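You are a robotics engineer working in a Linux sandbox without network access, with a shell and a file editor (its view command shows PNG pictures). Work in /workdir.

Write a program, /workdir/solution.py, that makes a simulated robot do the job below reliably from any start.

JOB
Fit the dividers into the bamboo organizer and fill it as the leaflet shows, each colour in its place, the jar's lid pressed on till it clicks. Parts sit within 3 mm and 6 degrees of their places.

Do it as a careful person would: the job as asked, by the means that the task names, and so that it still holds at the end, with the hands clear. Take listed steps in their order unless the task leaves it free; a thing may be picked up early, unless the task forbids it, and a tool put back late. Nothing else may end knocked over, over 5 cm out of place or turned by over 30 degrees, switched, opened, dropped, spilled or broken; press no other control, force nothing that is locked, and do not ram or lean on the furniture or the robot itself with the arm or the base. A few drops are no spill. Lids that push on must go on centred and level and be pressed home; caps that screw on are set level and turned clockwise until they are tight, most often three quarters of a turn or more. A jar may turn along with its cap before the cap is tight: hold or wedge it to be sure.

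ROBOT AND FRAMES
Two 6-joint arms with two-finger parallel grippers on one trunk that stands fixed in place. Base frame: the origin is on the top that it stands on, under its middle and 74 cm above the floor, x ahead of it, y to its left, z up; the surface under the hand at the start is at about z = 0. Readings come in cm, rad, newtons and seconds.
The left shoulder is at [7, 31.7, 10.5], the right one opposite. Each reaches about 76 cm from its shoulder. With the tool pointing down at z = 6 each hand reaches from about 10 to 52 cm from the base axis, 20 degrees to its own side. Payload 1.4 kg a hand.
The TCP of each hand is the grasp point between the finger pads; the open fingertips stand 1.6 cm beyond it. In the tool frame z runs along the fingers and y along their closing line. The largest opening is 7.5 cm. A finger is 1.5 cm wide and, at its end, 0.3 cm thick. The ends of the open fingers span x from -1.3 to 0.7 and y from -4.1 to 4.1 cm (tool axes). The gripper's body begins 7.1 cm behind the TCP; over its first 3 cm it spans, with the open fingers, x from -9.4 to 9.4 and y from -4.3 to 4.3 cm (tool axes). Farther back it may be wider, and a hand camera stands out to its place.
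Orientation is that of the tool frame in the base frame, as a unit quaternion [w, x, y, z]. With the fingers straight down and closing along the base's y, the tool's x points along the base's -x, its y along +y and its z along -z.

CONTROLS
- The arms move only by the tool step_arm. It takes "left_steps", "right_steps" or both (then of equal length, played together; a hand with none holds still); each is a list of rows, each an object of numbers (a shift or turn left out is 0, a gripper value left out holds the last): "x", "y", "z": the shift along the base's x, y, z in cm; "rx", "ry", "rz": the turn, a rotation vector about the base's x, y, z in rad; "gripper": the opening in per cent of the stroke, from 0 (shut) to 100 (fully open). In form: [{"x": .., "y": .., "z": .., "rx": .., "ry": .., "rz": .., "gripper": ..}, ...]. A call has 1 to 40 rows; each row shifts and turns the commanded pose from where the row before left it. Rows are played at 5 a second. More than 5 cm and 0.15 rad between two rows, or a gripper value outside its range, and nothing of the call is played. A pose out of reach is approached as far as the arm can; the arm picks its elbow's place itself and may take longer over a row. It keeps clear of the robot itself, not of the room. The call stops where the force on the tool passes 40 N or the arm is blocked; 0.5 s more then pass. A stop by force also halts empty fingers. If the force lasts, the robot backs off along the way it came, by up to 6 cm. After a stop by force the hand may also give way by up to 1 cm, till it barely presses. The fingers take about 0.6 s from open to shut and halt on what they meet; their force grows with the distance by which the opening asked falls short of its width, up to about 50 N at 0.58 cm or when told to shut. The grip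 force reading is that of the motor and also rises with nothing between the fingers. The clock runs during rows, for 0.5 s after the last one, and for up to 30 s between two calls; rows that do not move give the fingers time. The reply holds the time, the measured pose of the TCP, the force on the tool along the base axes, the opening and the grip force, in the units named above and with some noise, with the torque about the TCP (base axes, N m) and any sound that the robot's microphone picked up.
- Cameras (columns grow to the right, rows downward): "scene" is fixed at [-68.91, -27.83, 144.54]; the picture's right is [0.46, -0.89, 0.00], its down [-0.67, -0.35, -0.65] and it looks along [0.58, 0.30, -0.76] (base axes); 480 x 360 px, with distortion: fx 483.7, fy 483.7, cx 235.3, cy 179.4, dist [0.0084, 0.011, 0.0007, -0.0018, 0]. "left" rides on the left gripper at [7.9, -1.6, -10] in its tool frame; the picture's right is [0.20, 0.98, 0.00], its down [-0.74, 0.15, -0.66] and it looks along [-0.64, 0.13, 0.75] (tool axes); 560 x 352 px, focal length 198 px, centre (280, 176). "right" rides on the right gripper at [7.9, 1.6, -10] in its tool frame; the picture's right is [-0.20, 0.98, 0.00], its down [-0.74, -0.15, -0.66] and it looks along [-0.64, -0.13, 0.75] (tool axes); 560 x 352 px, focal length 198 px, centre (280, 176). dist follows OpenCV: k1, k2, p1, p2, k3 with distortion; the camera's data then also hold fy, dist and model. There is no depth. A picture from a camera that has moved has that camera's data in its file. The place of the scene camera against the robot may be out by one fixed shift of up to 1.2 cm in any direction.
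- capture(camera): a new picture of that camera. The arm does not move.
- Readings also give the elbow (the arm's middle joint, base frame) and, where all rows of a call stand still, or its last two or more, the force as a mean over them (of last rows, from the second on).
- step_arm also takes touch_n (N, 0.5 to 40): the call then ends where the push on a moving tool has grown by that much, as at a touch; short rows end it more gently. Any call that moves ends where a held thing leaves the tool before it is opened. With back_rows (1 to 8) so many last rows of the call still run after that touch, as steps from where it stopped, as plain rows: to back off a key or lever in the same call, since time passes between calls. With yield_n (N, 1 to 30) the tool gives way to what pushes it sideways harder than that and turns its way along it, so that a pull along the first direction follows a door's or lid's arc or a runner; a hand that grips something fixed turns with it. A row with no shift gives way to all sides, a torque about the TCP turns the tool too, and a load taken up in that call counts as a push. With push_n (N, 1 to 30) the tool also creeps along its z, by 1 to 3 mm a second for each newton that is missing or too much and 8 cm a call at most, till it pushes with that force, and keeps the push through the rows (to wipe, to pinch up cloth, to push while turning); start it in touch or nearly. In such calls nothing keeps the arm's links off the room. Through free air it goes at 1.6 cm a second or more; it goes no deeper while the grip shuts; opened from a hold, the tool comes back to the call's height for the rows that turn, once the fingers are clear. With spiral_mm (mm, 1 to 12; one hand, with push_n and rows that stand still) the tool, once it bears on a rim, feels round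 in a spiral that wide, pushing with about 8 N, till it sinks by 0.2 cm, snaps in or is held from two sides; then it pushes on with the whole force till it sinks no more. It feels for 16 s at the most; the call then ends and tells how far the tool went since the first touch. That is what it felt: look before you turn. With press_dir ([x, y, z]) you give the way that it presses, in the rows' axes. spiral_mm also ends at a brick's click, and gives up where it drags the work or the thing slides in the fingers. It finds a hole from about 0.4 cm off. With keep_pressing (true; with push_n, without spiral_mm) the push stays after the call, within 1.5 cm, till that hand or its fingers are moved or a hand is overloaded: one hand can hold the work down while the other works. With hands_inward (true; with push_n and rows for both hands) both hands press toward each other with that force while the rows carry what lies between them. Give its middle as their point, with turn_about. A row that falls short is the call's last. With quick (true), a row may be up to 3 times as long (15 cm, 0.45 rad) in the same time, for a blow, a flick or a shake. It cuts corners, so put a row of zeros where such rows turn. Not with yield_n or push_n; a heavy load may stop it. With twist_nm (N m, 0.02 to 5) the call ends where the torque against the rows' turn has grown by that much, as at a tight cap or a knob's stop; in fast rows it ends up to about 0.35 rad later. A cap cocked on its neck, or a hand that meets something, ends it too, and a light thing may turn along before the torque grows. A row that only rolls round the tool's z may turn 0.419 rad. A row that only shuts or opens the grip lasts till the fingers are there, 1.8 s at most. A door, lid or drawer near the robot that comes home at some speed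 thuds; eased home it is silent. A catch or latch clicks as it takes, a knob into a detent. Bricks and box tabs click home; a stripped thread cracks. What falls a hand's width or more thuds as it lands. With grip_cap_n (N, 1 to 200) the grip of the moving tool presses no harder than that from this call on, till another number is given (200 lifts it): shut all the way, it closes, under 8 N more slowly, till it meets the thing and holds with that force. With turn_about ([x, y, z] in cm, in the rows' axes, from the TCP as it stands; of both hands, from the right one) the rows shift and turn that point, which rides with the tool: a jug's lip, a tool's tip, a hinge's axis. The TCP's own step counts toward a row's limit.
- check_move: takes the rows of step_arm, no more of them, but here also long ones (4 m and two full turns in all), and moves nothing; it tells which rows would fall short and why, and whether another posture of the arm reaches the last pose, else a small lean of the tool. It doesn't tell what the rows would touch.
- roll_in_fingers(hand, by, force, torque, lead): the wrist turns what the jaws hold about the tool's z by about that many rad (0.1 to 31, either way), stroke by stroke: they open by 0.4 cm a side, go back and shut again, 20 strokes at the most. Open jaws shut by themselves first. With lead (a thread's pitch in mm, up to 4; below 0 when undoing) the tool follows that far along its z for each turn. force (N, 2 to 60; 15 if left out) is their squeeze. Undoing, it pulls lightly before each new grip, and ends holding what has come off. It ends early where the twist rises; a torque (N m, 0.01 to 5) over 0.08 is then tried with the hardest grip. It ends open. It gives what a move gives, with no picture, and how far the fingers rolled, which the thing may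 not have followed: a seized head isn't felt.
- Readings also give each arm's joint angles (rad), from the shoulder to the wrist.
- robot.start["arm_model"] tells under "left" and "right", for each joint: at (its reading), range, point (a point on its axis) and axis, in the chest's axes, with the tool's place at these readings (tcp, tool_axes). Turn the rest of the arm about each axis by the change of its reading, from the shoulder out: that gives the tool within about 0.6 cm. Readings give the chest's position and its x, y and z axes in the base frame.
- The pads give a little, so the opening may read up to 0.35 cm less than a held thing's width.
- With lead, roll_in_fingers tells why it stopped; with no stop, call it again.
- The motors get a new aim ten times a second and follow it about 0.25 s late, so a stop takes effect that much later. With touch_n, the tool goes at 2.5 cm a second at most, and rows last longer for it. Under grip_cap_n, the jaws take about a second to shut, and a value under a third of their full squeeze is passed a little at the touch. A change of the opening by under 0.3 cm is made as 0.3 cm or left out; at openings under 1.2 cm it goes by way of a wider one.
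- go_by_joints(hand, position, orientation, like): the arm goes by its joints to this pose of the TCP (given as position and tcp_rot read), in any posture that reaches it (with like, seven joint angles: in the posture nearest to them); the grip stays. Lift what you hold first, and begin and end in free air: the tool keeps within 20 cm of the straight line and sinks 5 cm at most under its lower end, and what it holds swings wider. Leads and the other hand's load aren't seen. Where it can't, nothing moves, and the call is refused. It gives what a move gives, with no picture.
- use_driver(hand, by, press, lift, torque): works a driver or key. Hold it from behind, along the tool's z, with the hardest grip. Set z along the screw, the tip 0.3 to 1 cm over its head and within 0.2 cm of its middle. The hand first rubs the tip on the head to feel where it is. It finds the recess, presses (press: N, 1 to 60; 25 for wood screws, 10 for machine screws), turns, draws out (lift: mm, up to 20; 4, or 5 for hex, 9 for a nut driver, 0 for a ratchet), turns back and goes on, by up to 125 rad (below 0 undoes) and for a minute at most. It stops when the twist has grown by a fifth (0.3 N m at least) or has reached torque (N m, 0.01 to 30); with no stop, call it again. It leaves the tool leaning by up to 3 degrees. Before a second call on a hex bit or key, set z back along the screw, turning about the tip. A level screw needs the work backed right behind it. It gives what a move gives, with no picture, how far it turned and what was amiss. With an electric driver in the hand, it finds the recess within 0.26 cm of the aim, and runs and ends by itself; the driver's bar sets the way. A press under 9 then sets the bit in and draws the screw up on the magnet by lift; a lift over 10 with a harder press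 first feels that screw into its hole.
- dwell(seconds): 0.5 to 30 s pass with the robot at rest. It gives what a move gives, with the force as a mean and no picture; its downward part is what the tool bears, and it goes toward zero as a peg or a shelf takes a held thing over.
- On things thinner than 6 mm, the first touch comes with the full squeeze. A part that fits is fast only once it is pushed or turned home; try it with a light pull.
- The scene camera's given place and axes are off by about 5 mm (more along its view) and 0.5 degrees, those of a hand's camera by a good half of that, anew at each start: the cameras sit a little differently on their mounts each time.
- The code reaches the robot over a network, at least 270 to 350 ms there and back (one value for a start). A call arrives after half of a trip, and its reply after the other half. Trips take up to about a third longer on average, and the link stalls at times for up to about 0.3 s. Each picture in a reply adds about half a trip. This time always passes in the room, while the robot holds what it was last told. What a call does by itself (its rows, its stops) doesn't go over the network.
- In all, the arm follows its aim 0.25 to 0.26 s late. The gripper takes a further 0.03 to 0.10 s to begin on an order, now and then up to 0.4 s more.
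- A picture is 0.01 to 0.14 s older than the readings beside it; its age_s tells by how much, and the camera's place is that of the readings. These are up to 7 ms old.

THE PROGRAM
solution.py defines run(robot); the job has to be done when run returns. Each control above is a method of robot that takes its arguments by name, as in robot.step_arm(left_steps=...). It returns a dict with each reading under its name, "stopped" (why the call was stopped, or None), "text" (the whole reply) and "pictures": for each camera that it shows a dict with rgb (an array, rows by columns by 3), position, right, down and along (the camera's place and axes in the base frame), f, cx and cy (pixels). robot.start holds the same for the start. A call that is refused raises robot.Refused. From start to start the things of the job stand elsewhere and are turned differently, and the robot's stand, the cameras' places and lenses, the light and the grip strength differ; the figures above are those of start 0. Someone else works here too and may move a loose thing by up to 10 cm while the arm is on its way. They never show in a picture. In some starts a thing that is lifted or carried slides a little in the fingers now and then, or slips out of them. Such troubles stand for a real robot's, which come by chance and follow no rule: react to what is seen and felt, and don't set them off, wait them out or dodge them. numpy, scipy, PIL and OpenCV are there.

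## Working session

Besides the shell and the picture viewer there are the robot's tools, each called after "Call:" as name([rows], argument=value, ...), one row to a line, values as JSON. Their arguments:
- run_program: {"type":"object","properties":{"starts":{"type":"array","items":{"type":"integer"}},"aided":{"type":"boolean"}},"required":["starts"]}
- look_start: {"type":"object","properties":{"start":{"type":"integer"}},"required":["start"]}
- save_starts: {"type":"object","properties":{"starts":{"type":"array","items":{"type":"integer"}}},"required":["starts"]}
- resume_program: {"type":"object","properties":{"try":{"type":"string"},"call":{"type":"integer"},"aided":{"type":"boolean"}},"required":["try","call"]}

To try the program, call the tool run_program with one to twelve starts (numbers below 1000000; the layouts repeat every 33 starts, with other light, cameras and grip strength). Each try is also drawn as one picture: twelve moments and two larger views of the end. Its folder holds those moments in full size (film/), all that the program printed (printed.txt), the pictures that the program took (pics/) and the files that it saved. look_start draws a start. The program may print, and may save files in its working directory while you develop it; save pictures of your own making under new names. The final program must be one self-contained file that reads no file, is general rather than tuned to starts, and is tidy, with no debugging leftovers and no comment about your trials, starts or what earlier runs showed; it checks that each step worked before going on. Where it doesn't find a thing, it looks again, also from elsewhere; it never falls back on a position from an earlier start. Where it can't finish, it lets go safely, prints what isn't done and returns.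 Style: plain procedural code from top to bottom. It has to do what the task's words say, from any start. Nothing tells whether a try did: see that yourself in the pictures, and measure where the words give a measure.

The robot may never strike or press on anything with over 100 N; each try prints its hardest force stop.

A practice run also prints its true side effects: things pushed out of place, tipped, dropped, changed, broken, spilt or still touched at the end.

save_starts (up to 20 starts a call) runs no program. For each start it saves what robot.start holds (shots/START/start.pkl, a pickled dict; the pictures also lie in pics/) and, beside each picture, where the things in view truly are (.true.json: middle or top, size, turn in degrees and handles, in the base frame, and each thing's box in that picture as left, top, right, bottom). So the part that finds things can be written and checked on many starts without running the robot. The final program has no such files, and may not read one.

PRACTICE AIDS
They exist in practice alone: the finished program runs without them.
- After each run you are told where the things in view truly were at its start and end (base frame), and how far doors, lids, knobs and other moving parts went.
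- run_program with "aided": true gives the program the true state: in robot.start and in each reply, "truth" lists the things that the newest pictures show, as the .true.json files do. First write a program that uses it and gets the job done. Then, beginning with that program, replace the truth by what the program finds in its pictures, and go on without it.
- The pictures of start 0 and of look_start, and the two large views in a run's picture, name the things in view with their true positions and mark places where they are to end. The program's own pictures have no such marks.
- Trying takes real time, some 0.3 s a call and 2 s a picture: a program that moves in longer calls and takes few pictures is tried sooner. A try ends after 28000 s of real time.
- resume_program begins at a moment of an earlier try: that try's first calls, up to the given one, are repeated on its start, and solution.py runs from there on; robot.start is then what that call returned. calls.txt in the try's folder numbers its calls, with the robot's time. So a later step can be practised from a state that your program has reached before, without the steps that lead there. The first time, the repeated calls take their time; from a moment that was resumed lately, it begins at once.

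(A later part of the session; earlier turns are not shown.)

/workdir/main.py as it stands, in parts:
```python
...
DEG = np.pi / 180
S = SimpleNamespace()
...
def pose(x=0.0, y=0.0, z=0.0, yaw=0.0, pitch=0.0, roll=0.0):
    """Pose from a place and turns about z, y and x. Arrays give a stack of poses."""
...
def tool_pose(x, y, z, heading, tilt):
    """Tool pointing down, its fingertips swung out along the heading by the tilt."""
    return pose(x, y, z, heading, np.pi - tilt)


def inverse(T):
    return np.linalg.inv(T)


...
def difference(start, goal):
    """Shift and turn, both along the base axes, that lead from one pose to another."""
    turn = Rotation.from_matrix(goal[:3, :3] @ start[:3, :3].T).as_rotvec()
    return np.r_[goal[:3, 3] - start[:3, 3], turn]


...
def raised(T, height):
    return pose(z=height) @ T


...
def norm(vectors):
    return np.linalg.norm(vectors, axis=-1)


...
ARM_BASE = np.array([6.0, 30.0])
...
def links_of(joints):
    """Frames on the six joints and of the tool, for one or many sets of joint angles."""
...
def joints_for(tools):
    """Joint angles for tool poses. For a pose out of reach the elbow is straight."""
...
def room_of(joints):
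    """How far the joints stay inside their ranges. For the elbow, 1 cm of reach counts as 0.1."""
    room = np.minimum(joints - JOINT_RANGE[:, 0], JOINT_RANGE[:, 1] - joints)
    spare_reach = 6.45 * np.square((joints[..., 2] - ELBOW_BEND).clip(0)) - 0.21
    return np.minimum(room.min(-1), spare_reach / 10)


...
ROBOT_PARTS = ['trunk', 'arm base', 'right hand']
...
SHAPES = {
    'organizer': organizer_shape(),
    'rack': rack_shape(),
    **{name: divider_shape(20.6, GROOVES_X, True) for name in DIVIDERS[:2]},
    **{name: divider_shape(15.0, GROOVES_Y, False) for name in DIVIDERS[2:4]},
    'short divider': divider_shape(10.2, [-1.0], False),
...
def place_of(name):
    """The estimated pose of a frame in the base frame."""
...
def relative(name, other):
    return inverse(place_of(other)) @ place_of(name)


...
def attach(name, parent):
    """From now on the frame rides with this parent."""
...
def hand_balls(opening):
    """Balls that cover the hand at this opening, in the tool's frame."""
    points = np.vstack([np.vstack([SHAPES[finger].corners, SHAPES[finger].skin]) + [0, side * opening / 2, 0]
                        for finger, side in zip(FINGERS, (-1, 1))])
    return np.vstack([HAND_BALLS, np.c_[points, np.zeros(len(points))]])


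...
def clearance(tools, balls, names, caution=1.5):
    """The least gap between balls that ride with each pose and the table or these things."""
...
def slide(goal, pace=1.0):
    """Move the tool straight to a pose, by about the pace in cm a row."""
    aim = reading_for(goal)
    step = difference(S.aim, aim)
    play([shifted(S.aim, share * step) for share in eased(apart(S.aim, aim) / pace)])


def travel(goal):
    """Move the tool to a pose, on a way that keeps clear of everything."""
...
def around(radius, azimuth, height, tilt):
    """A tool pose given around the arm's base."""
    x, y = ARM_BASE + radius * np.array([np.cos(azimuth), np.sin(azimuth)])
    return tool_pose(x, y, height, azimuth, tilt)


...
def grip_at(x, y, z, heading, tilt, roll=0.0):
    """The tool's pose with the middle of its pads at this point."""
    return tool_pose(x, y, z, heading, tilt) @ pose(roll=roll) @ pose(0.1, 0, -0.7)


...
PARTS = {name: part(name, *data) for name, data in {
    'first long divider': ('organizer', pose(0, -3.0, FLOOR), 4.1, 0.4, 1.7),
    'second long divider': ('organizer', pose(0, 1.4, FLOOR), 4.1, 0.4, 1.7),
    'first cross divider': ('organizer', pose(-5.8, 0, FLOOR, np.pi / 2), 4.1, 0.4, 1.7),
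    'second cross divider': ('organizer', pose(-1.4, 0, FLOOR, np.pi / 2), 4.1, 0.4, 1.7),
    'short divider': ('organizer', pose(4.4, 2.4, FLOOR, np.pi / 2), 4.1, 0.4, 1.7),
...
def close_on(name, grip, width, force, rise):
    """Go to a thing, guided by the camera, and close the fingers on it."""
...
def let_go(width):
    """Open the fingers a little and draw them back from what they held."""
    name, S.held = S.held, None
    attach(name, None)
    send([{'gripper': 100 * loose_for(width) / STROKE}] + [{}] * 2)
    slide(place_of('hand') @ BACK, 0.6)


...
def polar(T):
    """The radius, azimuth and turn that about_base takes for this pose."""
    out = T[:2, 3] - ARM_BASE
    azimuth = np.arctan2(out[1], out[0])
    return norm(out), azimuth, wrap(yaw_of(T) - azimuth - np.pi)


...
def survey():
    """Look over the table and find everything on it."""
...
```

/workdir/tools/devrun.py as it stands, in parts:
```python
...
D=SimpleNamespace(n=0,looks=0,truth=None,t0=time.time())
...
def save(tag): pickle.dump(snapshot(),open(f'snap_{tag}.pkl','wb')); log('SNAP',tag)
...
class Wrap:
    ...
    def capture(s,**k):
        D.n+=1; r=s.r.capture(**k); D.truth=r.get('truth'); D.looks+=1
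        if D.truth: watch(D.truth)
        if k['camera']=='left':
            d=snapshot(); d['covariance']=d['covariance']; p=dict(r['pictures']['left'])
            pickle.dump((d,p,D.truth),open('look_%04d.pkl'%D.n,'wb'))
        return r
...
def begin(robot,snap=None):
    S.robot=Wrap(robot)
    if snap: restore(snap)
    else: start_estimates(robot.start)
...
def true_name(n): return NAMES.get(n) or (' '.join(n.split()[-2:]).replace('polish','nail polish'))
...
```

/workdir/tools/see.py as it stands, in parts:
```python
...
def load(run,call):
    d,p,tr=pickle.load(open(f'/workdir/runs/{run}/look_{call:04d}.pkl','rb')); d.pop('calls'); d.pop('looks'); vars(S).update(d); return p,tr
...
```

View /workdir/v/a.png

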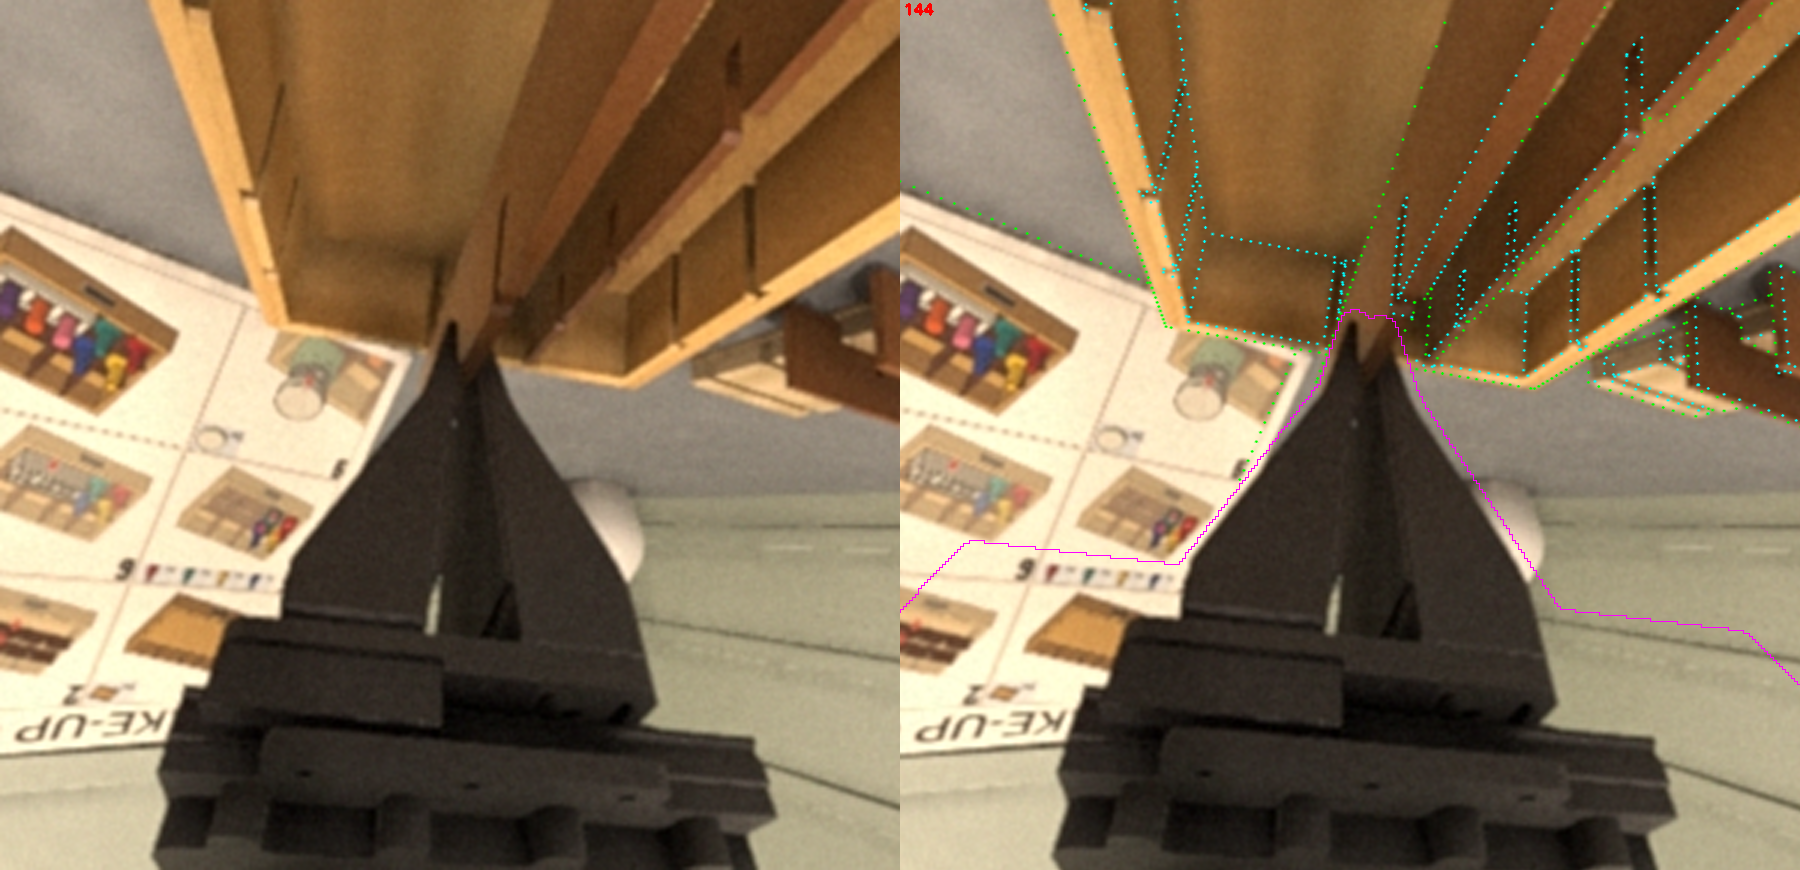

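```bash
cd /workdir; for s in 1 6; do echo == $s; grep -n "short divider" runs/018_start$s/log.txt | grep -v weak | cut -c1-130 | head -24; done; echo == 15;  grep "second long" runs/018_start15/log.txt | grep -v weak | cut -c1-130 | head -14; echo == 9; grep "first long" runs/018_start9/log.txt | grep -v weak | cut -c1-130 | head -18
```

```text
== 1
83: 189 grip short divider cost 2.0 [ 1.49 -0.    3.8 ] tilt 16
84: 189 grip short divider cost 2.0 [ 1.49 -0.    3.8 ] tilt 16
85: 209 closed short divider 0.33 30.7
86: 222 over short divider [-0.12  0.03  4.93  0.09  6.14 -0.11] None
87: 223 start short divider [-0.1  -0.26  4.3  -0.54  6.41  0.25] [0.5 0.8 0.6]
88: 224 start short divider [-0.1  -0.05  3.97 -0.25  6.51  0.09] [1.4 0.1 0. ]
89: 225 start short divider [-0.03 -0.03  3.34  0.    3.26  0.23] [-0.4  0.7 -0.2]
90: 226 start short divider [-0.05 -0.    3.09  0.12  1.34  0.24] [1.1 0.1 0. ]
91: 227 lower short divider [2.55 2.58 0.  ] [ 0.8 -1.5  0.2]
92: 228 lower short divider [2.25 2.17 0.  ] [ 0.5 -0.8 -0.4]
93: 229 lower short divider [1.95 1.89 0.  ] [-1.  -0.1  0.2]
94: 230 lower short divider [1.65 1.75 0.  ] [-1.9  0.2  7.1]
95: 231 lower short divider [1.35 1.71 1.  ] [-1.2  0.4 10.5]
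96: 232 lower short divider [1.21 1.57 2.  ] [-1.9 -0.1 12.7]
97: 233 lower short divider [1.07 1.38 3.  ] [-2.6 -2.6 14.9]
98: 234 lower short divider [0.88 1.22 4.  ] [-2.3 -1.9 12.8]
99: 235 TROUBLE short divider the short divider does not go in at ['put_in']
100: 237 TRUE inhand short divider [0.7  0.72 0.39] tilt 11 (11) op 0.33
101: 246 over short divider [-0.15 -0.03  4.98 -0.14  6.46 -0.05] None
102: 247 start short divider [-0.16  0.07  4.3  -0.15  5.93  0.34] [ 0.3 -0.5 -0.2]
103: 248 start short divider [-0.    0.13  3.9   0.08  5.65 -0.07] [ 0.2 -0.8  0.8]
104: 249 start short divider [0.17 0.07 3.34 0.19 2.19 0.45] [-0.3 -0.5 -0.8]
105: 250 start short divider [0.16 0.04 3.   0.17 0.82 0.47] [ 1.6 -0.3  0.2]
106: 251 lower short divider [2.43 2.37 0.  ] [-0.7  0.4 -0.5]
== 6
97: 218 grip short divider cost 2.1 [ 1.58 -0.    3.8 ] tilt 24
98: 218 grip short divider cost 2.1 [ 1.58 -0.    3.8 ] tilt 24
99: 229 closed short divider 0.32 29.7
100: 239 over short divider [-0.13 -0.01  4.9   0.13  6.61 -0.16] None
101: 240 start short divider [-0.29  0.11  4.46  0.23  6.03  0.02] [0.  0.  7.6]
102: 241 start short divider [-0.3   0.08  4.28  0.33  6.39  0.16] [0.3 0.4 7.3]
103: 242 start short divider [-0.3   0.08  3.76  0.34  3.76  0.42] [1.1 1.  6.9]
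104: 243 start short divider [-0.34  0.1   3.46  0.49  2.27  0.21] [-0.2  1.2  7.4]
105: 244 lower short divider [2.91 3.3  0.  ] [ 0.  -0.1 10.7]
106: 245 lower short divider [2.8  3.17 1.  ] [ 0.9 -0.4  8.4]
107: 246 lower short divider [2.67 3.11 2.  ] [-0.8  0.8 13.5]
108: 247 lower short divider [2.61 3.06 3.  ] [-0.8 -0.3 11.1]
109: 248 lower short divider [2.56 3.02 4.  ] [-2.2  1.3 11.7]
110: 249 TROUBLE short divider the short divider does not go in at ['put_in']
111: 251 TRUE inhand short divider [-0.   -0.37 -0.13] tilt 12 (11) op 0.34
112: 253 TRUE inhand short divider [-0.04 -0.25 -0.13] tilt 5 (5) op 0.34
113: 255 TRUE inhand short divider [-0.01 -0.34 -0.12] tilt 1 (-5) op 0.34
114: 257 TRUE inhand short divider [-0.06 -0.3  -0.26] tilt 1 (-5) op 0.34
115: 258 over short divider [-0.17 -0.04  4.92 -0.04  6.26 -0.01] None
116: 259 start short divider [-0.14 -0.01  4.36  0.23  6.23  0.01] [-0.1  0.4  0.3]
117: 260 start short divider [-0.18 -0.1   4.1   0.05  6.8   0.19] [1.2 0.1 0. ]
118: 261 start short divider [-0.06 -0.06  3.61 -0.22  3.66 -0.09] [ 1.6  0.8 -0.1]
119: 262 start short divider [-0.01 -0.04  3.15 -0.21  1.73  0.13] [1.5 0.3 0.2]
120: 263 lower short divider [2.6  2.62 0.  ] [ 1.1 -0.8  0. ]
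== 15
 119 grip second long divider cost 1.6 [ 0.46 -0.    3.77] tilt 32
 119 grip second long divider cost 1.6 [ 0.46 -0.    3.77] tilt 32
 135 closed second long divider 0.32 31.0
 146 over second long divider [-0.18  0.03  4.9  -0.01  2.98 -0.22] None
 147 start second long divider [-0.08  0.    4.34  0.12  2.97  0.23] [-0.3 -0.2  1.8]
 148 start second long divider [-0.15 -0.12  4.05  0.06  3.7   0.32] [ 0.9 -1.2  0.5]
 149 start second long divider [-0.05 -0.05  3.62  0.17  2.4   0.13] [-1.4  0.1  1.5]
 150 start second long divider [ 0.05 -0.04  3.26 -0.05  1.16  0.13] [-0.7  0.5  1.1]
 151 lower second long divider [2.71 2.97 0.  ] [-1.4  0.4  2.5]
 152 lower second long divider [2.16 2.32 0.  ] [-1.9 -1.   2.9]
 153 lower second long divider [1.61 2.01 0.  ] [-4.5  0.3 13.9]
 154 lower second long divider [1.51 1.99 1.  ] [-4.9  0.7 14.2]
 155 lower second long divider [1.49 2.03 2.  ] [-3.3 -0.2 10.8]
 156 lower second long divider [1.53 2.05 3.  ] [-3.9  0.8  8.5]
== 9
  48 grip first long divider cost 1.4 [ 0.38 -0.    3.8 ] tilt 24
  48 grip first long divider cost 1.4 [ 0.38 -0.    3.8 ] tilt 24
  61 closed first long divider 0.33 33.9
  70 over first long divider [-0.18  0.05  4.85  0.15  3.05 -0.12] None
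  71 start first long divider [-0.27  0.    4.4  -0.05  3.38 -0.22] [ 0.3  0.2 -0.4]
  72 start first long divider [0.14 0.02 3.92 0.09 2.92 0.01] [ 0.5 -0.3 -0.6]
  73 start first long divider [ 0.17  0.02  3.52  0.2   1.75 -0.05] [0.5 0.  0.1]
  74 start first long divider [ 0.19 -0.01  3.11  0.06  0.67 -0.19] [-1.   0.1 -0.5]
  75 lower first long divider [2.56 2.57 0.  ] [-0.2  1.   1.7]
  76 lower first long divider [2.01 2.02 0.  ] [0.3 0.3 0.2]
  77 lower first long divider [1.46 1.5  0.  ] [ 0.6 -0.5 -0.5]
  78 lower first long divider [0.91 1.02 0.  ] [-0.9  0.2  1. ]
  79 lower first long divider [0.36 0.38 0.  ] [0.9 0.1 0.7]
  80 lower first long divider [-0.19 -0.07  0.  ] [-0.5 -0.1  2.4]
  84 SITS first long divider [ 0.   -0.01 -0.02 -0.13  0.11 -0.17] 
  84 RESULT first long divider True
```

```bash
cd /workdir; for s in 1 5 6 9 11 19; do echo == $s; grep -E "TRUE inhand|STOP|dropped" runs/018_start$s/log.txt | cut -c1-110 | head -24; done
```

```text
== 1
 237 TRUE inhand short divider [0.7  0.72 0.39] tilt 11 (11) op 0.33
 492 TRUE inhand stand [ 0.46  0.43 -0.46] tilt 2 (2) op 3.55
 494 TRUE inhand stand [ 0.45  0.53 -0.54] tilt 1 (0) op 3.55
== 5
 291 TRUE inhand red polish [-0.51 -0.53  0.14] tilt 5 (5) op 1.68
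 313 TRUE inhand teal polish [-0.3  -0.45  0.07] tilt 9 (8) op 1.68
 316 TRUE inhand teal polish [-0.4  -0.51  0.11] tilt 6 (6) op 1.68
 319 TRUE inhand teal polish [-0.51 -0.57  0.18] tilt 6 (6) op 1.68
 333 TRUE inhand teal polish [-0.55 -0.55  0.23] tilt 11 (11) op 1.66
 446 TRUE inhand blue polish [ 0.01 -0.82 -0.37] tilt 1 (-8) op 1.68
 453 TRUE inhand blue polish [-0.14 -0.88 -0.29] tilt 7 (7) op 1.66
 460 TRUE inhand blue polish [ 0.1  -0.91 -0.25] tilt 6 (6) op 1.66
 468 STOP stopped in row 4 (left hand): the held thing left the tool; the commanded pose is now the measured o
 560 TRUE inhand pink lipstick [-0.89 -0.24  0.14] tilt 6 (5) op 1.9
 568 TRUE inhand pink lipstick [-1.79  0.17  0.08] tilt 6 (5) op 1.9
== 6
 251 TRUE inhand short divider [-0.   -0.37 -0.13] tilt 12 (11) op 0.34
 253 TRUE inhand short divider [-0.04 -0.25 -0.13] tilt 5 (5) op 0.34
 255 TRUE inhand short divider [-0.01 -0.34 -0.12] tilt 1 (-5) op 0.34
 257 TRUE inhand short divider [-0.06 -0.3  -0.26] tilt 1 (-5) op 0.34
 307 TRUE inhand red polish [ 0.53  0.08 -0.26] tilt 8 (8) op 1.67
 418 TRUE inhand blue polish [ 0.55  0.02 -0.39] tilt 6 (6) op 1.67
 422 TRUE inhand blue polish [ 0.61 -0.13 -0.57] tilt 7 (6) op 1.67
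 432 TRUE inhand blue polish [ 0.62 -0.24 -0.43] tilt 6 (6) op 1.67
== 9
 621 STOP stopped in row 13 (left hand): the held thing left the tool; the commanded pose is now the measured 
 622 dropped jar [25.65 12.61 11.51] None
 866 TRUE inhand lid [-0.37 -0.93  0.02] tilt 180 (180) op 5.12
 868 TRUE inhand lid [-0.47 -0.88  0.  ] tilt 179 (179) op 5.12
 871 TRUE inhand lid [-0.56 -0.67 -0.05] tilt 179 (179) op 5.12
 876 TRUE inhand lid [-0.64 -0.76 -0.18] tilt 179 (179) op 5.12
 878 TRUE inhand lid [-0.7  -0.63 -0.41] tilt 179 (178) op 5.12
 880 TRUE inhand lid [-0.62 -0.58 -0.3 ] tilt 178 (177) op 5.12
 882 TRUE inhand lid [-0.78 -0.7  -0.27] tilt 177 (177) op 5.12
 885 TRUE inhand lid [-0.71 -0.72 -0.2 ] tilt 177 (177) op 5.12
 888 TRUE inhand lid [-0.69 -0.67 -0.21] tilt 177 (177) op 5.12
== 11
 450 TRUE inhand blue polish [ 0.32 -0.51 -0.34] tilt 5 (5) op 1.66
 457 TRUE inhand blue polish [ 0.38 -0.4  -0.45] tilt 0 (-1) op 1.67
== 19
 213 TRUE inhand red polish [-0.21  0.37  0.02] tilt 6 (5) op 1.64
 219 TRUE inhand red polish [ 0.3  -0.01 -0.  ] tilt 6 (6) op 1.64
 327 TRUE inhand teal polish [-0.3   0.46 -0.36] tilt 0 (-4) op 1.68
 343 TRUE inhand teal polish [-0.16  0.35 -0.44] tilt 0 (-8) op 1.64
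 345 TRUE inhand teal polish [-0.14  0.34 -0.44] tilt 0 (-9) op 1.64
 346 STOP stopped in row 1 (left hand): the force on the tool passed its limit at 40 N (the readings are from 
```

```bash
cd /workdir; python3 - <<'E'
import json,glob
for n in range(33):
    for f in glob.glob(f'shots/{n}/pics/*scene.true.json'):
        j=json.load(open(f)); print(n,[t['tilt'] for t in j['things'] if 'lid' in t['name']],end='; ')
E
echo; awk '$1>=283 && $1<=336' runs/018_start5/log.txt | grep -v weak | cut -c1-120; echo; awk '$1>=296 && $1<=312' runs/018_start6/log.txt | grep -v weak | cut -c1-120; grep -E "lid|thud|SOUND" runs/018_start9/log.txt | head
```

```text
0 [0]; 1 [0]; 2 [0]; 3 [0]; 4 [0]; 5 [0]; 6 [0]; 7 [0]; 8 [0]; 9 [0]; 10 [0]; 11 [0]; 12 [0]; 13 [0]; 14 [0]; 15 [0]; 16 [0]; 17 [0]; 18 [0]; 19 [0]; 20 [0]; 21 [0]; 22 [0]; 23 [0]; 24 [0]; 25 [0]; 26 [0]; 27 [0]; 28 [0]; 29 [0]; 30 [0]; 31 [0]; 32 [0]; 
 283 over red polish [-0.02 -0.    4.42 -0.31  0.26 -0.  ] None
 284 lower red polish [3.87 3.74 0.  ] [-0.2  0.7 -0.9]
 285 lower red polish [3.32 3.1  0.  ] [ 2.6 -1.  -0.5]
 286 lower red polish [2.77 2.56 0.  ] [ 2.6 -1.6  0.1]
 287 lower red polish [2.22 1.95 0.  ] [ 2.3 -1.4  0.2]
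 288 lower red polish [1.67 1.63 0.  ] [ 1.4 -1.9 -0.4]
 289 lower red polish [1.12 0.98 0.  ] [ 2.1 -1.9 -0.1]
 290 lower red polish [0.57 0.41 0.  ] [ 1.3 -2.   0.2]
 291 TRUE inhand red polish [-0.51 -0.53  0.14] tilt 5 (5) op 1.68
 294 press  [ 0.   -0.05  0.13] [-0.6 -1.3  0. ]
 295 press  [-0.07 -0.05 -0.07] [1.2 0.1 1.4]
 298 SITS red polish [ 0.04 -0.05 -0.16 -0.18  0.29  0.  ] 
 298 RESULT red polish True
 298 SNAP red_polish
 298 grip teal polish cost 2.4 [-0.26  0.46  6.61] tilt 40
 298 grip teal polish cost 2.4 [-0.26  0.46  6.61] tilt 40
 309 closed teal polish 1.66 28.4
 313 TRUE inhand teal polish [-0.3  -0.45  0.07] tilt 9 (8) op 1.68
 316 TRUE inhand teal polish [-0.4  -0.51  0.11] tilt 6 (6) op 1.68
 319 TRUE inhand teal polish [-0.51 -0.57  0.18] tilt 6 (6) op 1.68
 321 over teal polish [ 0.01 -0.06  4.43 -0.06  0.03  0.  ] None
 322 lower teal polish [3.88 3.76 0.  ] [ 1.8 -0.7  1. ]
 323 lower teal polish [3.33 3.61 0.  ] [-0.3  0.8  3.7]
 324 lower teal polish [2.78 3.46 0.  ] [ 0.6 -0.7  6.7]
 325 lower teal polish [2.96 3.48 1.  ] [-0.7  0.9  1.8]
 326 lower teal polish [2.98 3.18 2.  ] [ 2.8 -1.9  0.3]
 327 lower teal polish [2.68 2.89 3.  ] [0.  0.  0.5]
 328 lower teal polish [2.13 2.41 0.  ] [ 1.2  0.3 -0.2]
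 329 lower teal polish [1.58 1.85 0.  ] [ 1.2 -1.4  1.3]
 330 lower teal polish [1.03 1.41 0.  ] [ 1.2 -0.1 -0.1]
 331 lower teal polish [0.51 0.8  0.  ] [ 1.3  0.7 -0.1]
 332 lower teal polish [0.3  0.51 0.  ] [ 0.4  0.4 -0.5]
 333 TRUE inhand teal polish [-0.55 -0.55  0.23] tilt 11 (11) op 1.66

 296 lower red polish [2.28 2.24 0.  ] [ 0.  -0.3 -0.3]
 297 lower red polish [1.73 1.7  0.  ] [ 2.3  0.  -0.1]
 298 lower red polish [1.18 1.2  0.  ] [ 0.5 -0.3  0.2]
 299 lower red polish [0.63 0.69 0.  ] [ 0.8 -0.1  0.9]
 305 press  [-0.21 -0.    0.32] [ 1.3 -0.8 13.9]
 307 TRUE inhand red polish [ 0.53  0.08 -0.26] tilt 8 (8) op 1.67
 312 press  [-0.1   0.02  0.32] [-1.3 -1.  20.2]
 789 grip lid cost 4.0 [-0.19  0.33  1.85] tilt 24
 789 grip lid cost 4.0 [-0.19  0.33  1.85] tilt 24
 801 closed lid 5.08 29.0
 810 over lid [0.01 0.03 1.11 0.29 0.2  0.  ] None
 811 lower lid [0.8  0.95 0.  ] [-0.4  0.6  0.3]
 826 weak lid 0.18 len 183
 828 weak lid 0.21 len 210
 830 weak lid 0.09 len 207
 832 weak lid 0.22 len 207
 832 SITS lid [ 0.05 -0.11  0.   -0.   -0.   -0.  ] LOST
```

```bash
cd /workdir/tools; export OMP_NUM_THREADS=1 OPENBLAS_NUM_THREADS=1; ls ../runs/018_start5/look_03[0-3]* | xargs -n1 basename | tr '\n' ' '; python3 see.py 018_start5 307 311 313 333 k=3 crop=200,60,370,230 raw=1 n=4
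```

```text
look_0301.pkl look_0303.pkl look_0305.pkl look_0307.pkl look_0311.pkl look_0313.pkl look_0316.pkl look_0319.pkl look_0333.pkl 307 seen ['jar', 'orange lipstick', 'organizer', 'purple lipstick', 'rack', 'stand', 'teal polish', 'yellow polish'] lost set()
311 seen ['jar', 'orange lipstick', 'organizer', 'pink lipstick', 'purple lipstick', 'rack', 'stand', 'teal polish'] lost set()
313 seen ['organizer', 'rack', 'teal polish'] lost set()
333 seen ['organizer', 'rack', 'teal polish'] lost set()
```

View /workdir/v/a.png

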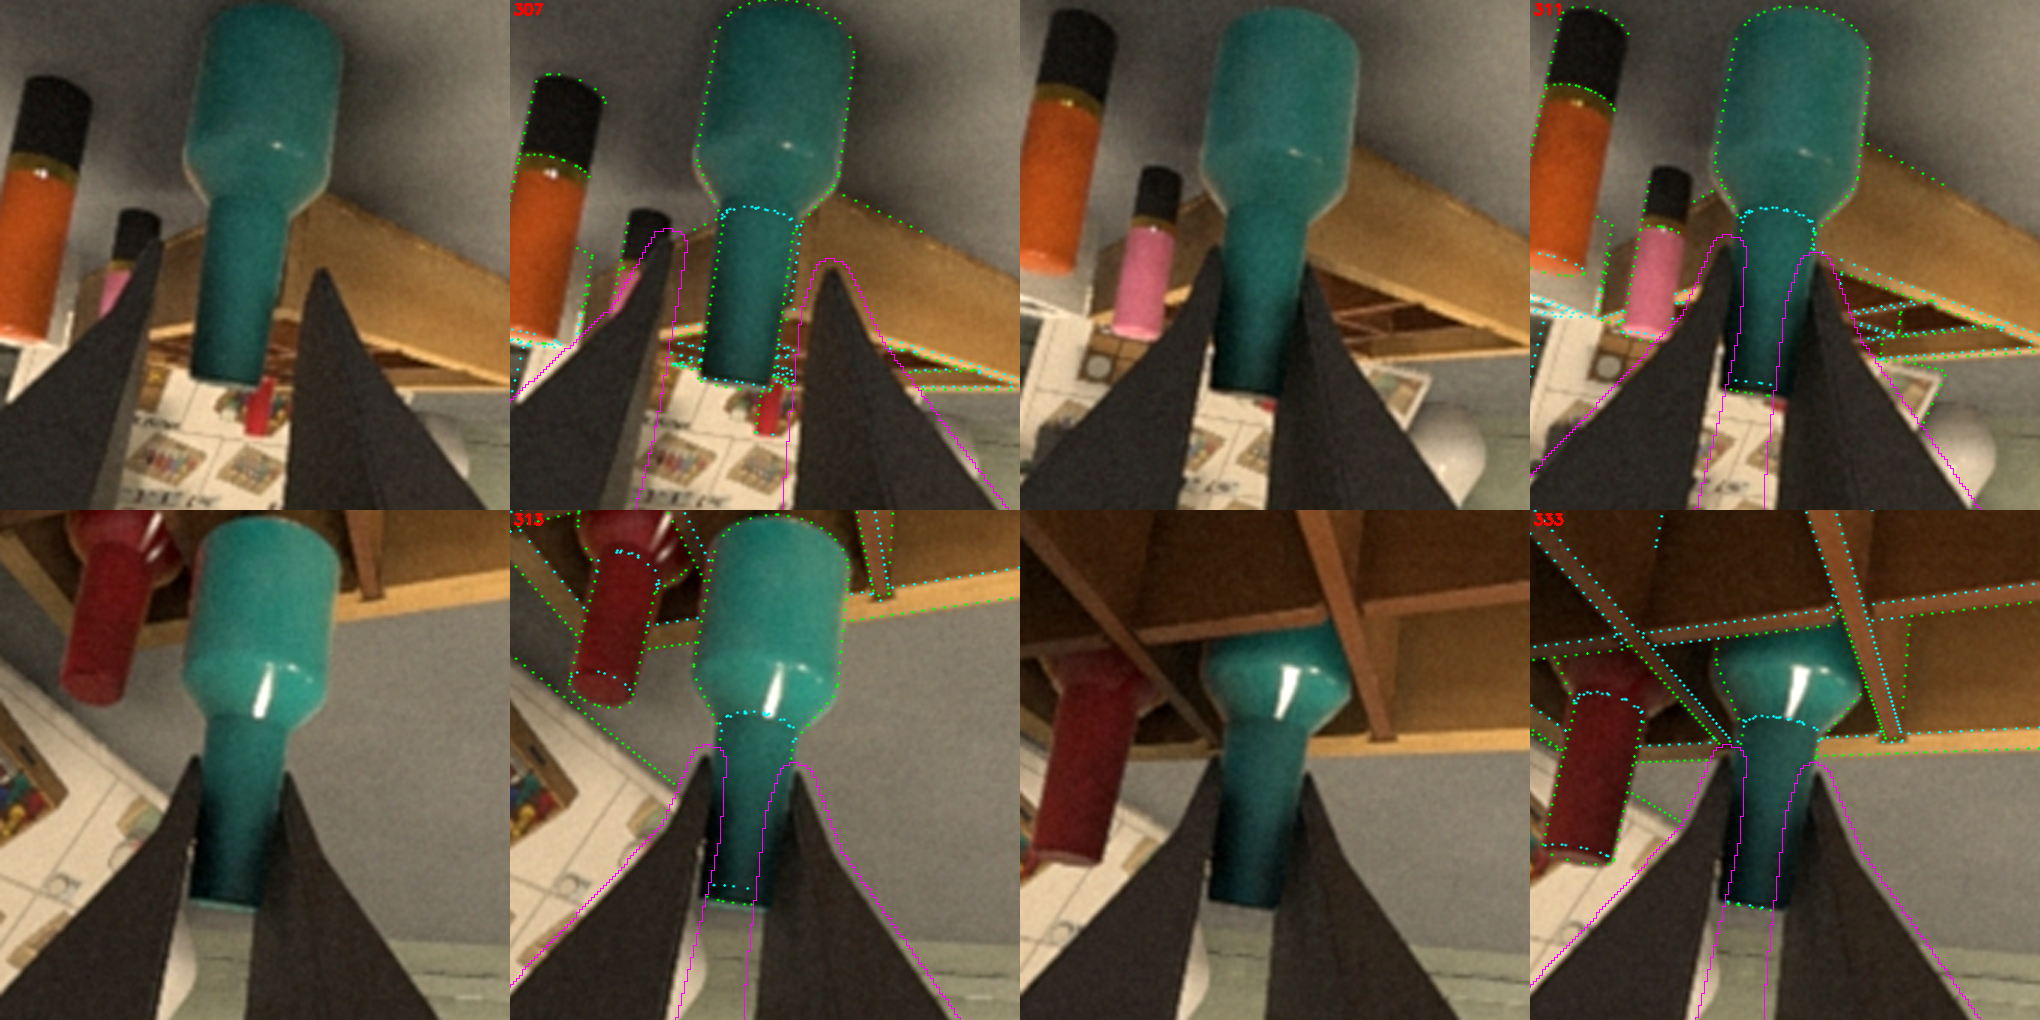

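```bash
cd /workdir/tools; export OMP_NUM_THREADS=1 OPENBLAS_NUM_THREADS=1; cat > tilts.py <<'E'
"""tilts.py RUNNO regex: true tilt of the held part at each look (height over its seat in brackets)"""
from see import *
import re
from devrun import true_name
for d in sorted(glob.glob(f'/workdir/runs/{int(sys.argv[1]):03d}_start*')):
    run=d.split('/')[-1]; last=None
    for f in sorted(glob.glob(d+'/look_*')):
        c=int(f[-8:-4]); p,tr=load(run,c); n=S.held
        if n and re.search(sys.argv[2],n) and tr and S.frames[n].parent=='hand':
            cen=(place_of(n)@pose(z=SHAPES[n].half[2]))[:3,3]; ts=[t for t in tr if t['name']==true_name(n)]
            if last!=n: print('\n',run[9:],c,n[:9],'t%.0f'%(np.arccos(-relative('hand',n)[2,2])/DEG),'op %.2f'%S.opening,end=': ')
            if ts: t=min(ts,key=lambda t:norm(t['centre']-cen)); print('%d/%.0f(%.1f)'%(t['tilt'],np.arccos(min(1,place_of(n)[2,2]))/DEG,t['foot_top_z'][0]),end=' ')
            last=n
        else: last=None
E
python3 tilts.py 18 'polish' | cut -c1-190; python3 tilts.py 14 'polish' | cut -c1-190
```

```text
 1 274 red polis t16 op 1.66: 0/0(2.0) 1/0(6.0) 1/0(5.4) 1/0(4.9) 1/1(1.0) 
 1 313 red polis t16 op 1.66: 1/1(1.0) 1/1(1.0) 
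 1 338 teal poli t16 op 1.66: 1/0(2.1) 1/1(6.0) 0/0(5.3) 0/0(5.1) 0/0(1.4) 
 1 375 teal poli t16 op 1.66: 1/1(0.7) 1/1(0.7) 
 1 402 yellow po t16 op 1.66: 0/0(2.1) 1/0(6.0) 1/0(5.1) 1/0(5.1) 1/1(0.7) 
 1 449 blue poli t16 op 1.66: 0/0(2.2) 1/0(6.0) 1/1(5.2) 1/0(4.9) 0/1(1.4) 
 11 269 red polis t16 op 1.67: 0/0(2.1) 3/1(5.8) 3/0(4.9) 3/0(4.9) 4/0(0.6) 
 11 315 red polis t16 op 1.68: 1/2(0.7) 1/2(0.7) 
 11 340 teal poli t16 op 1.67: 0/0(2.0) 1/1(5.9) 0/1(5.1) 1/0(5.1) 0/1(1.3) 
 11 379 yellow po t16 op 1.67: 0/0(2.1) 1/0(5.8) 0/0(5.1) 1/0(4.8) 1/1(0.8) 
 11 422 blue poli t16 op 1.66: 0/0(2.0) 1/0(6.0) 1/1(5.2) 1/0(4.9) 1/0(1.2) 5/0(0.4) 0/1(0.5) 
 15 847 red polis t16 op 1.68: 0/0(2.0) 1/0(5.8) 1/0(5.4) 2/1(4.9) 3/0(0.9) 
 15 889 red polis t16 op 1.68: 0/1(0.7) 0/1(0.7) 
 15 915 red polis t16 op 1.68: 0/1(0.8) 0/1(0.8) 
 15 937 teal poli t16 op 1.68: 0/0(2.0) 2/0(5.7) 1/0(5.3) 1/1(4.9) 2/0(1.2) 
 15 1022 yellow po t16 op 1.68: 1/0(2.2) 0/0(5.8) 0/1(5.2) 0/0(4.9) 0/1(1.2) 
 15 1061 blue poli t16 op 1.68: 0/0(2.1) 1/0(5.7) 0/0(5.2) 1/1(4.8) 1/0(1.0) 
 19 188 red polis t40 op 1.64: 0/0(1.9) 1/0(5.8) 0/0(4.9) 0/1(4.9) 1/0(1.2) 6/1(0.4) 6/0(0.4) 
 19 242 teal poli t32 op 1.68: 0/0(2.2) 1/0(5.8) 1/1(4.8) 1/0(4.9) 0/0(1.1) 
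 19 326 teal poli t24 op 1.68: 0/2(1.3) 0/4(1.3) 3/0(0.4) 0/0(0.5) 0/8(0.5) 0/9(0.5) 
 2 1501 red polis t40 op 1.64: 1/0(1.9) 8/0(5.7) 8/0(5.0) 7/0(4.8) 7/0(6.3) 8/1(5.3) 7/1(5.1) 7/0(4.8) 7/1(6.3) 7/1(6.1) 8/0(5.1) 8/0(4.7) 8/1(6.1) 9/1(5.4) 8/0(5.1) 8/0(4.9) 7/1(6.4) 8/0(5.
 2 1713 teal poli t32 op 1.71: 0/0(2.0) 1/0(5.7) 1/0(5.3) 1/0(5.1) 1/1(6.1) 6/0(6.0) 6/0(5.0) 5/0(5.3) 5/1(6.2) 6/0(6.1) 5/1(5.7) 5/0(5.3) 5/1(6.2) 5/3(6.2) 5/3(6.2) 5/3(6.2) 5/3(6.2) 5/3(6.
 2 1809 yellow po t32 op 1.67: 0/0(2.1) 0/0(5.8) 0/0(5.0) 0/0(4.8) 0/1(6.1) 0/7(6.1) 0/7(6.1) 0/8(6.0) 1/8(6.0) 1/8(6.0) 1/8(6.0) 1/8(6.0) 
 5 277 red polis t40 op 1.68: 0/0(2.0) 1/1(5.9) 4/0(5.3) 4/0(4.9) 5/0(0.8) 
 5 311 teal poli t40 op 1.66: 0/0(2.2) 9/1(5.5) 6/0(5.1) 6/0(5.0) 11/0(0.8) 
 5 354 yellow po t32 op 1.66: 0/0(2.0) 1/0(5.9) 1/1(4.9) 0/0(4.9) 1/1(1.0) 
 5 395 blue poli t31 op 1.68: 0/0(2.2) 1/1(5.9) 1/0(4.9) 1/1(4.9) 1/0(1.0) 0/0(0.5) 1/1(0.5) 
 5 445 blue poli t24 op 1.68: 1/2(0.8) 1/9(0.8) 7/0(0.4) 6/0(0.4) 
 6 286 red polis t24 op 1.67: 0/0(2.2) 1/0(5.9) 1/1(4.8) 1/0(5.0) 1/0(1.2) 8/0(0.4) 
 6 329 teal poli t16 op 1.67: 0/0(2.1) 3/0(6.0) 3/0(5.4) 3/0(5.0) 4/0(1.1) 
 6 367 yellow po t16 op 1.67: 0/0(2.2) 1/0(5.8) 1/0(5.2) 2/1(4.6) 2/1(1.0) 
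 6 413 blue poli t16 op 1.67: 0/0(2.0) 2/0(6.0) 6/0(4.6) 7/1(4.0) 6/0(0.4) 
 9 244 red polis t16 op 1.65: 0/0(2.1) 1/1(5.9) 1/0(5.3) 1/0(4.9) 1/0(1.3) 
 9 284 red polis t16 op 1.65: 1/1(0.7) 1/2(0.7) 
 9 308 teal poli t16 op 1.65: 0/0(2.2) 3/1(6.0) 3/0(5.3) 3/0(5.1) 4/0(1.1) 
 9 349 yellow po t16 op 1.65: 1/0(2.2) 1/0(6.0) 1/0(5.4) 1/0(4.9) 1/0(1.2) 1/0(0.5) 
 9 396 yellow po t16 op 1.65: 0/1(0.8) 0/1(0.8) 4/0(0.5) 
 9 429 blue poli t16 op 1.65: 0/0(2.1) 1/0(5.9) 1/0(5.4) 1/0(5.0) 1/0(1.2) 1/0(0.5) 2/1(0.5) 

 0 241 red polis t16 op 1.66: 0/0(1.9) 1/0(5.9) 1/0(5.2) 1/0(4.9) 1/0(1.1) 
 0 279 teal poli t16 op 1.67: 0/0(2.0) 1/1(5.8) 1/0(5.0) 1/0(5.0) 1/0(1.1) 
 0 313 yellow po t16 op 1.67: 0/0(2.1) 1/0(5.8) 1/0(5.2) 1/0(4.9) 2/1(0.9) 
 0 352 blue poli t16 op 1.66: 0/0(2.3) 1/0(6.0) 1/0(5.0) 1/0(5.0) 1/0(1.1) 
```

```bash
cd /workdir; cp solution.py tools/full_dev.py; cat > solution.py <<'E'
import sys; sys.path.insert(0,'/workdir/tools')
from devrun import *
def tt(n):
    S.robot.capture(camera='left'); t=[t for t in D.truth if t['name']==true_name(n)][0]; return t['tilt'],t['foot_top_z'][0],round(np.arccos(min(1,place_of(n)[2,2]))/DEG)
def run(robot):
    begin(robot)
    try:
        survey(); save('survey')
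        for n,force,tilt,depth in (('red polish',30,16,2.8),('teal polish',200,16,2.8),('yellow polish',200,32,2.8),('blue polish',200,16,3.4)):
            it=PARTS[n]; P=place_of(n); az=polar(P)[1]
            g=inverse(P)@grip_at(*P[:2,3],8-depth+0.72*np.cos(tilt*DEG)+0.6*np.sin(tilt*DEG),az,tilt*DEG)
            close_on(n,g,it.width,force,2); attach(n,'hand'); H=place_of('hand'); slide(raised(H,2.5),.5); out=[tt(n)]; H=place_of('hand')
            for a in (10,0,20,0,-12,0):
                slide(H@pose(pitch=-a*DEG),0.7); out.append(tt(n))
            print(n,force,tilt,depth,S.opening,S.reply['left_gripper_force'],out)
            slide(raised(H,-2.4),.5); let_go(it.width)
    except Exception: print('CRASH',traceback.format_exc())
E
```

```text
(no output)
```

Call:
run_program(starts=[0,5], aided=true)

```text
start 0: the program ran to its end; ended at 86 s after 54 calls; force stops 0; side effects: none; picture: runs/019_start0/film.png
truly, at the start (base frame, cm): bamboo organizer middle [37.6, 23.8, 2.3], turned -140.0 degrees; long divider middle [54.5, 43.6, 2.5], turned -116.0 degrees; long divider middle [51.4, 45.1, 2.5], turned -116.0 degrees; cross divider middle [48.4, 46.6, 2.5], turned -116.0 degrees; cross divider middle [45.3, 48.2, 2.5], turned -116.0 degrees; short divider middle [42.3, 49.7, 2.5], turned -116.0 degrees; red nail polish middle [23.8, 16.1, 4.0], turned -125.0 degrees; teal nail polish middle [16.8, 20.5, 4.0], turned -149.0 degrees; yellow nail polish middle [16.3, 12.1, 4.0], turned -99.0 degrees; blue nail polish middle [5.7, 14.2, 4.0], turned -109.0 degrees; lipstick stand middle [34.3, -2.1, 2.7], turned -130.0 degrees; pink lipstick middle [30.7, 9.7, 3.6], turned -105.0 degrees; orange lipstick middle [33.2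, 4.3, 3.6], turned -163.0 degrees; purple lipstick middle [24.0, 9.4, 3.6], turned -108.0 degrees; cotton swab jar middle [14.4, -2.9, 3.5], turned -101.0 degrees; jar lid middle [25.6, -10.8, 0.7], turned -157.0 degrees
truly, at the end (base frame, cm): bamboo organizer middle [37.6, 23.8, 2.3], turned -140.0 degrees; long divider middle [54.5, 43.6, 2.5], turned -116.0 degrees; long divider middle [51.4, 45.1, 2.5], turned -116.0 degrees; cross divider middle [48.4, 46.6, 2.5], turned -116.0 degrees; cross divider middle [45.3, 48.2, 2.5], turned -116.0 degrees; short divider middle [42.3, 49.7, 2.5], turned -116.0 degrees; red nail polish middle [23.9, 16.3, 4.0], turned -125.0 degrees; teal nail polish middle [16.8, 20.5, 4.0], turned -149.0 degrees; yellow nail polish middle [16.3, 12.1, 4.0], turned -99.0 degrees; blue nail polish middle [5.7, 14.2, 4.0], turned -109.0 degrees; lipstick stand middle [34.3, -2.1, 2.7], turned -130.0 degrees; pink lipstick middle [30.7, 9.7, 3.6], turned -105.0 degrees; orange lipstick middle [33.2, 4.3, 3.6], turned -163.0 degrees; purple lipstick middle [24.0, 9.4, 3.6], turned -108.0 degrees; cotton swab jar middle [14.4, -2.9, 3.5], turned -101.0 degrees; jar lid middle [25.6, -10.8, 0.7], turned -157.0 degrees
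red polish 30 16 2.8 1.66 26.7 [(1, 2.3, 0), (9, 2.1, 9), (1, 2.2, 0), (19, 2.0, 19), (1, 2.2, 0), (12, 2.0, 12), (1, 2.2, 1)]
CRASH Traceback (most recent call last):
  File "solution.py", line 12, in run
    close_on(n,g,it.width,force,2); attach(n,'hand'); H=place_of('hand'); slide(raised(H,2.5),.5); out=[tt(n)]; H=place_of('hand')
    ~~~~~~~~^^^^^^^^^^^^^^^^^^^^^^
  File "/workdir/main.py", line 1360, in close_on
    travel(expected @ grip @ BACK)
    ~~~~~~^^^^^^^^^^^^^^^^^^^^^^^^
  File "/workdir/main.py", line 1194, in travel
    play(aims)
    ~~~~^^^^^^
  File "/workdir/main.py", line 1151, in play
    send(rows[first:first + 40], **options)
    ~~~~^^^^^^^^^^^^^^^^^^^^^^^^^^^^^^^^^^^
  File "/workdir/main.py", line 1158, in send
    raise Trouble(f"the arm stopped: {S.reply['stopped'] or 'out of reach'}")
main.Trouble: the arm stopped: out of reach

start 5: the program ran to its end; ended at 173 s after 118 calls; force stops 0; side effects: none; picture: runs/019_start5/film.png
truly, at the start (base frame, cm): bamboo organizer middle [49.3, 5.3, 2.3], turned 166.0 degrees; long divider middle [74.0, -1.2, 2.5], turned 156.0 degrees; long divider middle [75.4, 1.9, 2.5], turned 156.0 degrees; cross divider middle [76.8, 5.0, 2.5], turned 156.0 degrees; cross divider middle [78.2, 8.1, 2.5], turned 156.0 degrees; short divider middle [79.6, 11.2, 2.5], turned 156.0 degrees; red nail polish middle [32.2, 9.3, 4.0], turned -175.0 degrees; teal nail polish middle [30.8, 16.2, 4.0], turned 169.0 degrees; yellow nail polish middle [33.5, 24.2, 4.0], turned 159.0 degrees; blue nail polish middle [16.5, 14.9, 4.0], turned -145.0 degrees; lipstick stand middle [28.4, -4.7, 2.7], turned 153.0 degrees; pink lipstick middle [33.6, 3.4, 3.6], turned 148.0 degrees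; orange lipstick middle [27.7, 10.1, 3.6], turned 173.0 degrees; purple lipstick middle [21.6, 12.2, 3.6], turned 155.0 degrees; cotton swab jar middle [17.2, 2.8, 3.5], turned 165.0 degrees; jar lid middle [15.1, -7.4, 0.7], turned -171.0 degrees
truly, at the end (base frame, cm): bamboo organizer middle [49.3, 5.3, 2.3], turned 166.0 degrees; long divider middle [74.0, -1.2, 2.5], turned 156.0 degrees; long divider middle [75.4, 1.9, 2.5], turned 156.0 degrees; cross divider middle [76.8, 5.0, 2.5], turned 156.0 degrees; cross divider middle [78.2, 8.1, 2.5], turned 156.0 degrees; short divider middle [79.6, 11.2, 2.5], turned 156.0 degrees; red nail polish middle [32.0, 9.5, 4.0], turned -175.0 degrees; teal nail polish middle [30.9, 16.3, 4.0], turned 169.0 degrees; yellow nail polish middle [33.6, 24.2, 4.0], turned 160.0 degrees; blue nail polish middle [16.5, 14.9, 4.0], turned -145.0 degrees; lipstick stand middle [28.4, -4.7, 2.7], turned 153.0 degrees; pink lipstick middle [33.6, 3.4, 3.6], turned 148.0 degrees; orange lipstick middle [27.7, 10.1, 3.6], turned 173.0 degrees; purple lipstick middle [21.6, 12.2, 3.6], turned 155.0 degrees; cotton swab jar middle [17.2, 2.8, 3.5], turned 165.0 degrees; jar lid middle [15.1, -7.4, 0.7], turned -171.0 degrees
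red polish 30 16 2.8 1.68 28.2 [(1, 2.4, 0), (9, 2.0, 9), (1, 2.3, 0), (19, 1.9, 19), (1, 2.4, 0), (12, 2.1, 12), (1, 2.3, 1)]
teal polish 200 16 2.8 1.66 59.2 [(0, 2.3, 0), (9, 2.0, 10), (0, 2.4, 0), (19, 1.9, 19), (0, 2.3, 0), (12, 1.9, 12), (1, 2.3, 0)]
yellow polish 200 32 2.8 1.63 59.0 [(0, 2.3, 0), (9, 1.9, 9), (0, 2.2, 0), (19, 1.8, 19), (0, 2.2, 0), (12, 2.0, 12), (1, 2.2, 1)]
CRASH Traceback (most recent call last):
  File "solution.py", line 12, in run
    close_on(n,g,it.width,force,2); attach(n,'hand'); H=place_of('hand'); slide(raised(H,2.5),.5); out=[tt(n)]; H=place_of('hand')
    ~~~~~~~~^^^^^^^^^^^^^^^^^^^^^^
  File "/workdir/main.py", line 1368, in close_on
    slide(place_of(name) @ grip, 0.7)
    ~~~~~^^^^^^^^^^^^^^^^^^^^^^^^^^^^
  File "/workdir/main.py", line 1183, in slide
    play([shifted(S.aim, share * step) for share in eased(apart(S.aim, aim) / pace)])
    ~~~~^^^^^^^^^^^^^^^^^^^^^^^^^^^^^^^^^^^^^^^^^^^^^^^^^^^^^^^^^^^^^^^^^^^^^^^^^^^^^
  File "/workdir/main.py", line 1151, in play
    send(rows[first:first + 40], **options)
    ~~~~^^^^^^^^^^^^^^^^^^^^^^^^^^^^^^^^^^^
  File "/workdir/main.py", line 1158, in send
    raise Trouble(f"the arm stopped: {S.reply['stopped'] or 'out of reach'}")
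main.Trouble: the arm stopped: out of reach
```

```bash
cd /workdir; tail -3 runs/019_start0/calls.txt | cut -c1-700; tail -2 runs/019_start5/calls.txt | cut -c1-700; grep -h "out of reach" runs/01[48]*/log.txt | cut -c1-140 | sed 's/^ *[0-9]* //' | sort | uniq -c | sort -rn | head
```

```text
52 83.4 s step_arm
53 83.7 s capture
54 85.5 s step_arm
117 170.8 s capture
118 173.0 s step_arm
      3 raise Trouble('a pose is out of reach')
      3 main.Trouble: a pose is out of reach
      1 raise Trouble(f"the arm stopped: {S.reply['stopped'] or 'out of reach'}")
      1 TROUBLE teal polish a pose is out of reach at ['centre', 'touch_down', 'settle', 'reading_for']
      1 TROUBLE blue polish the arm stopped: out of reach at ['pick_up', 'grasp', 'close_on', 'slide', 'play', 'send']
```

```bash
cd /workdir; cat > solution.py <<'E'
import sys; sys.path.insert(0,'/workdir/tools')
from devrun import *
def run(robot):
    begin(robot); travel(around(24,-0.5,14,0.1)); rng=np.random.default_rng(int(robot.start['left_position'][0]*100)); out=[]
    home=S.aim.copy()
    while len(out)<500:
        r,az,h,t,z=rng.uniform([8,-2.0,-2.0,-45,1],[30,0.6,2.0,50,14]); x,y=ARM_BASE+r*np.array([np.cos(az),np.sin(az)])
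        T=tool_pose(x,y,z,az+h,t*DEG); q=joints_for(T)
        if room_of(q)<0.03 or clearance(T[None],hand_balls(4),ROBOT_PARTS)[0]<0.1: continue
        q0=joints_for(home); aims=[links_of(q0+s*(q-q0))[-1] for s in np.linspace(0,1,9)]
        rows=[dict(zip(('x','y','z','rx','ry','rz'),difference(a,b).tolist())) for a,b in zip(aims,aims[1:])]
        try: rep=robot.check_move(left_steps=rows); out.append((T,q,rep['text']))
        except robot.Refused as e: out.append((T,q,'REFUSED '+str(e)))
    pickle.dump(out,open('probe.pkl','wb'))
E
```

```text
(no output)
```

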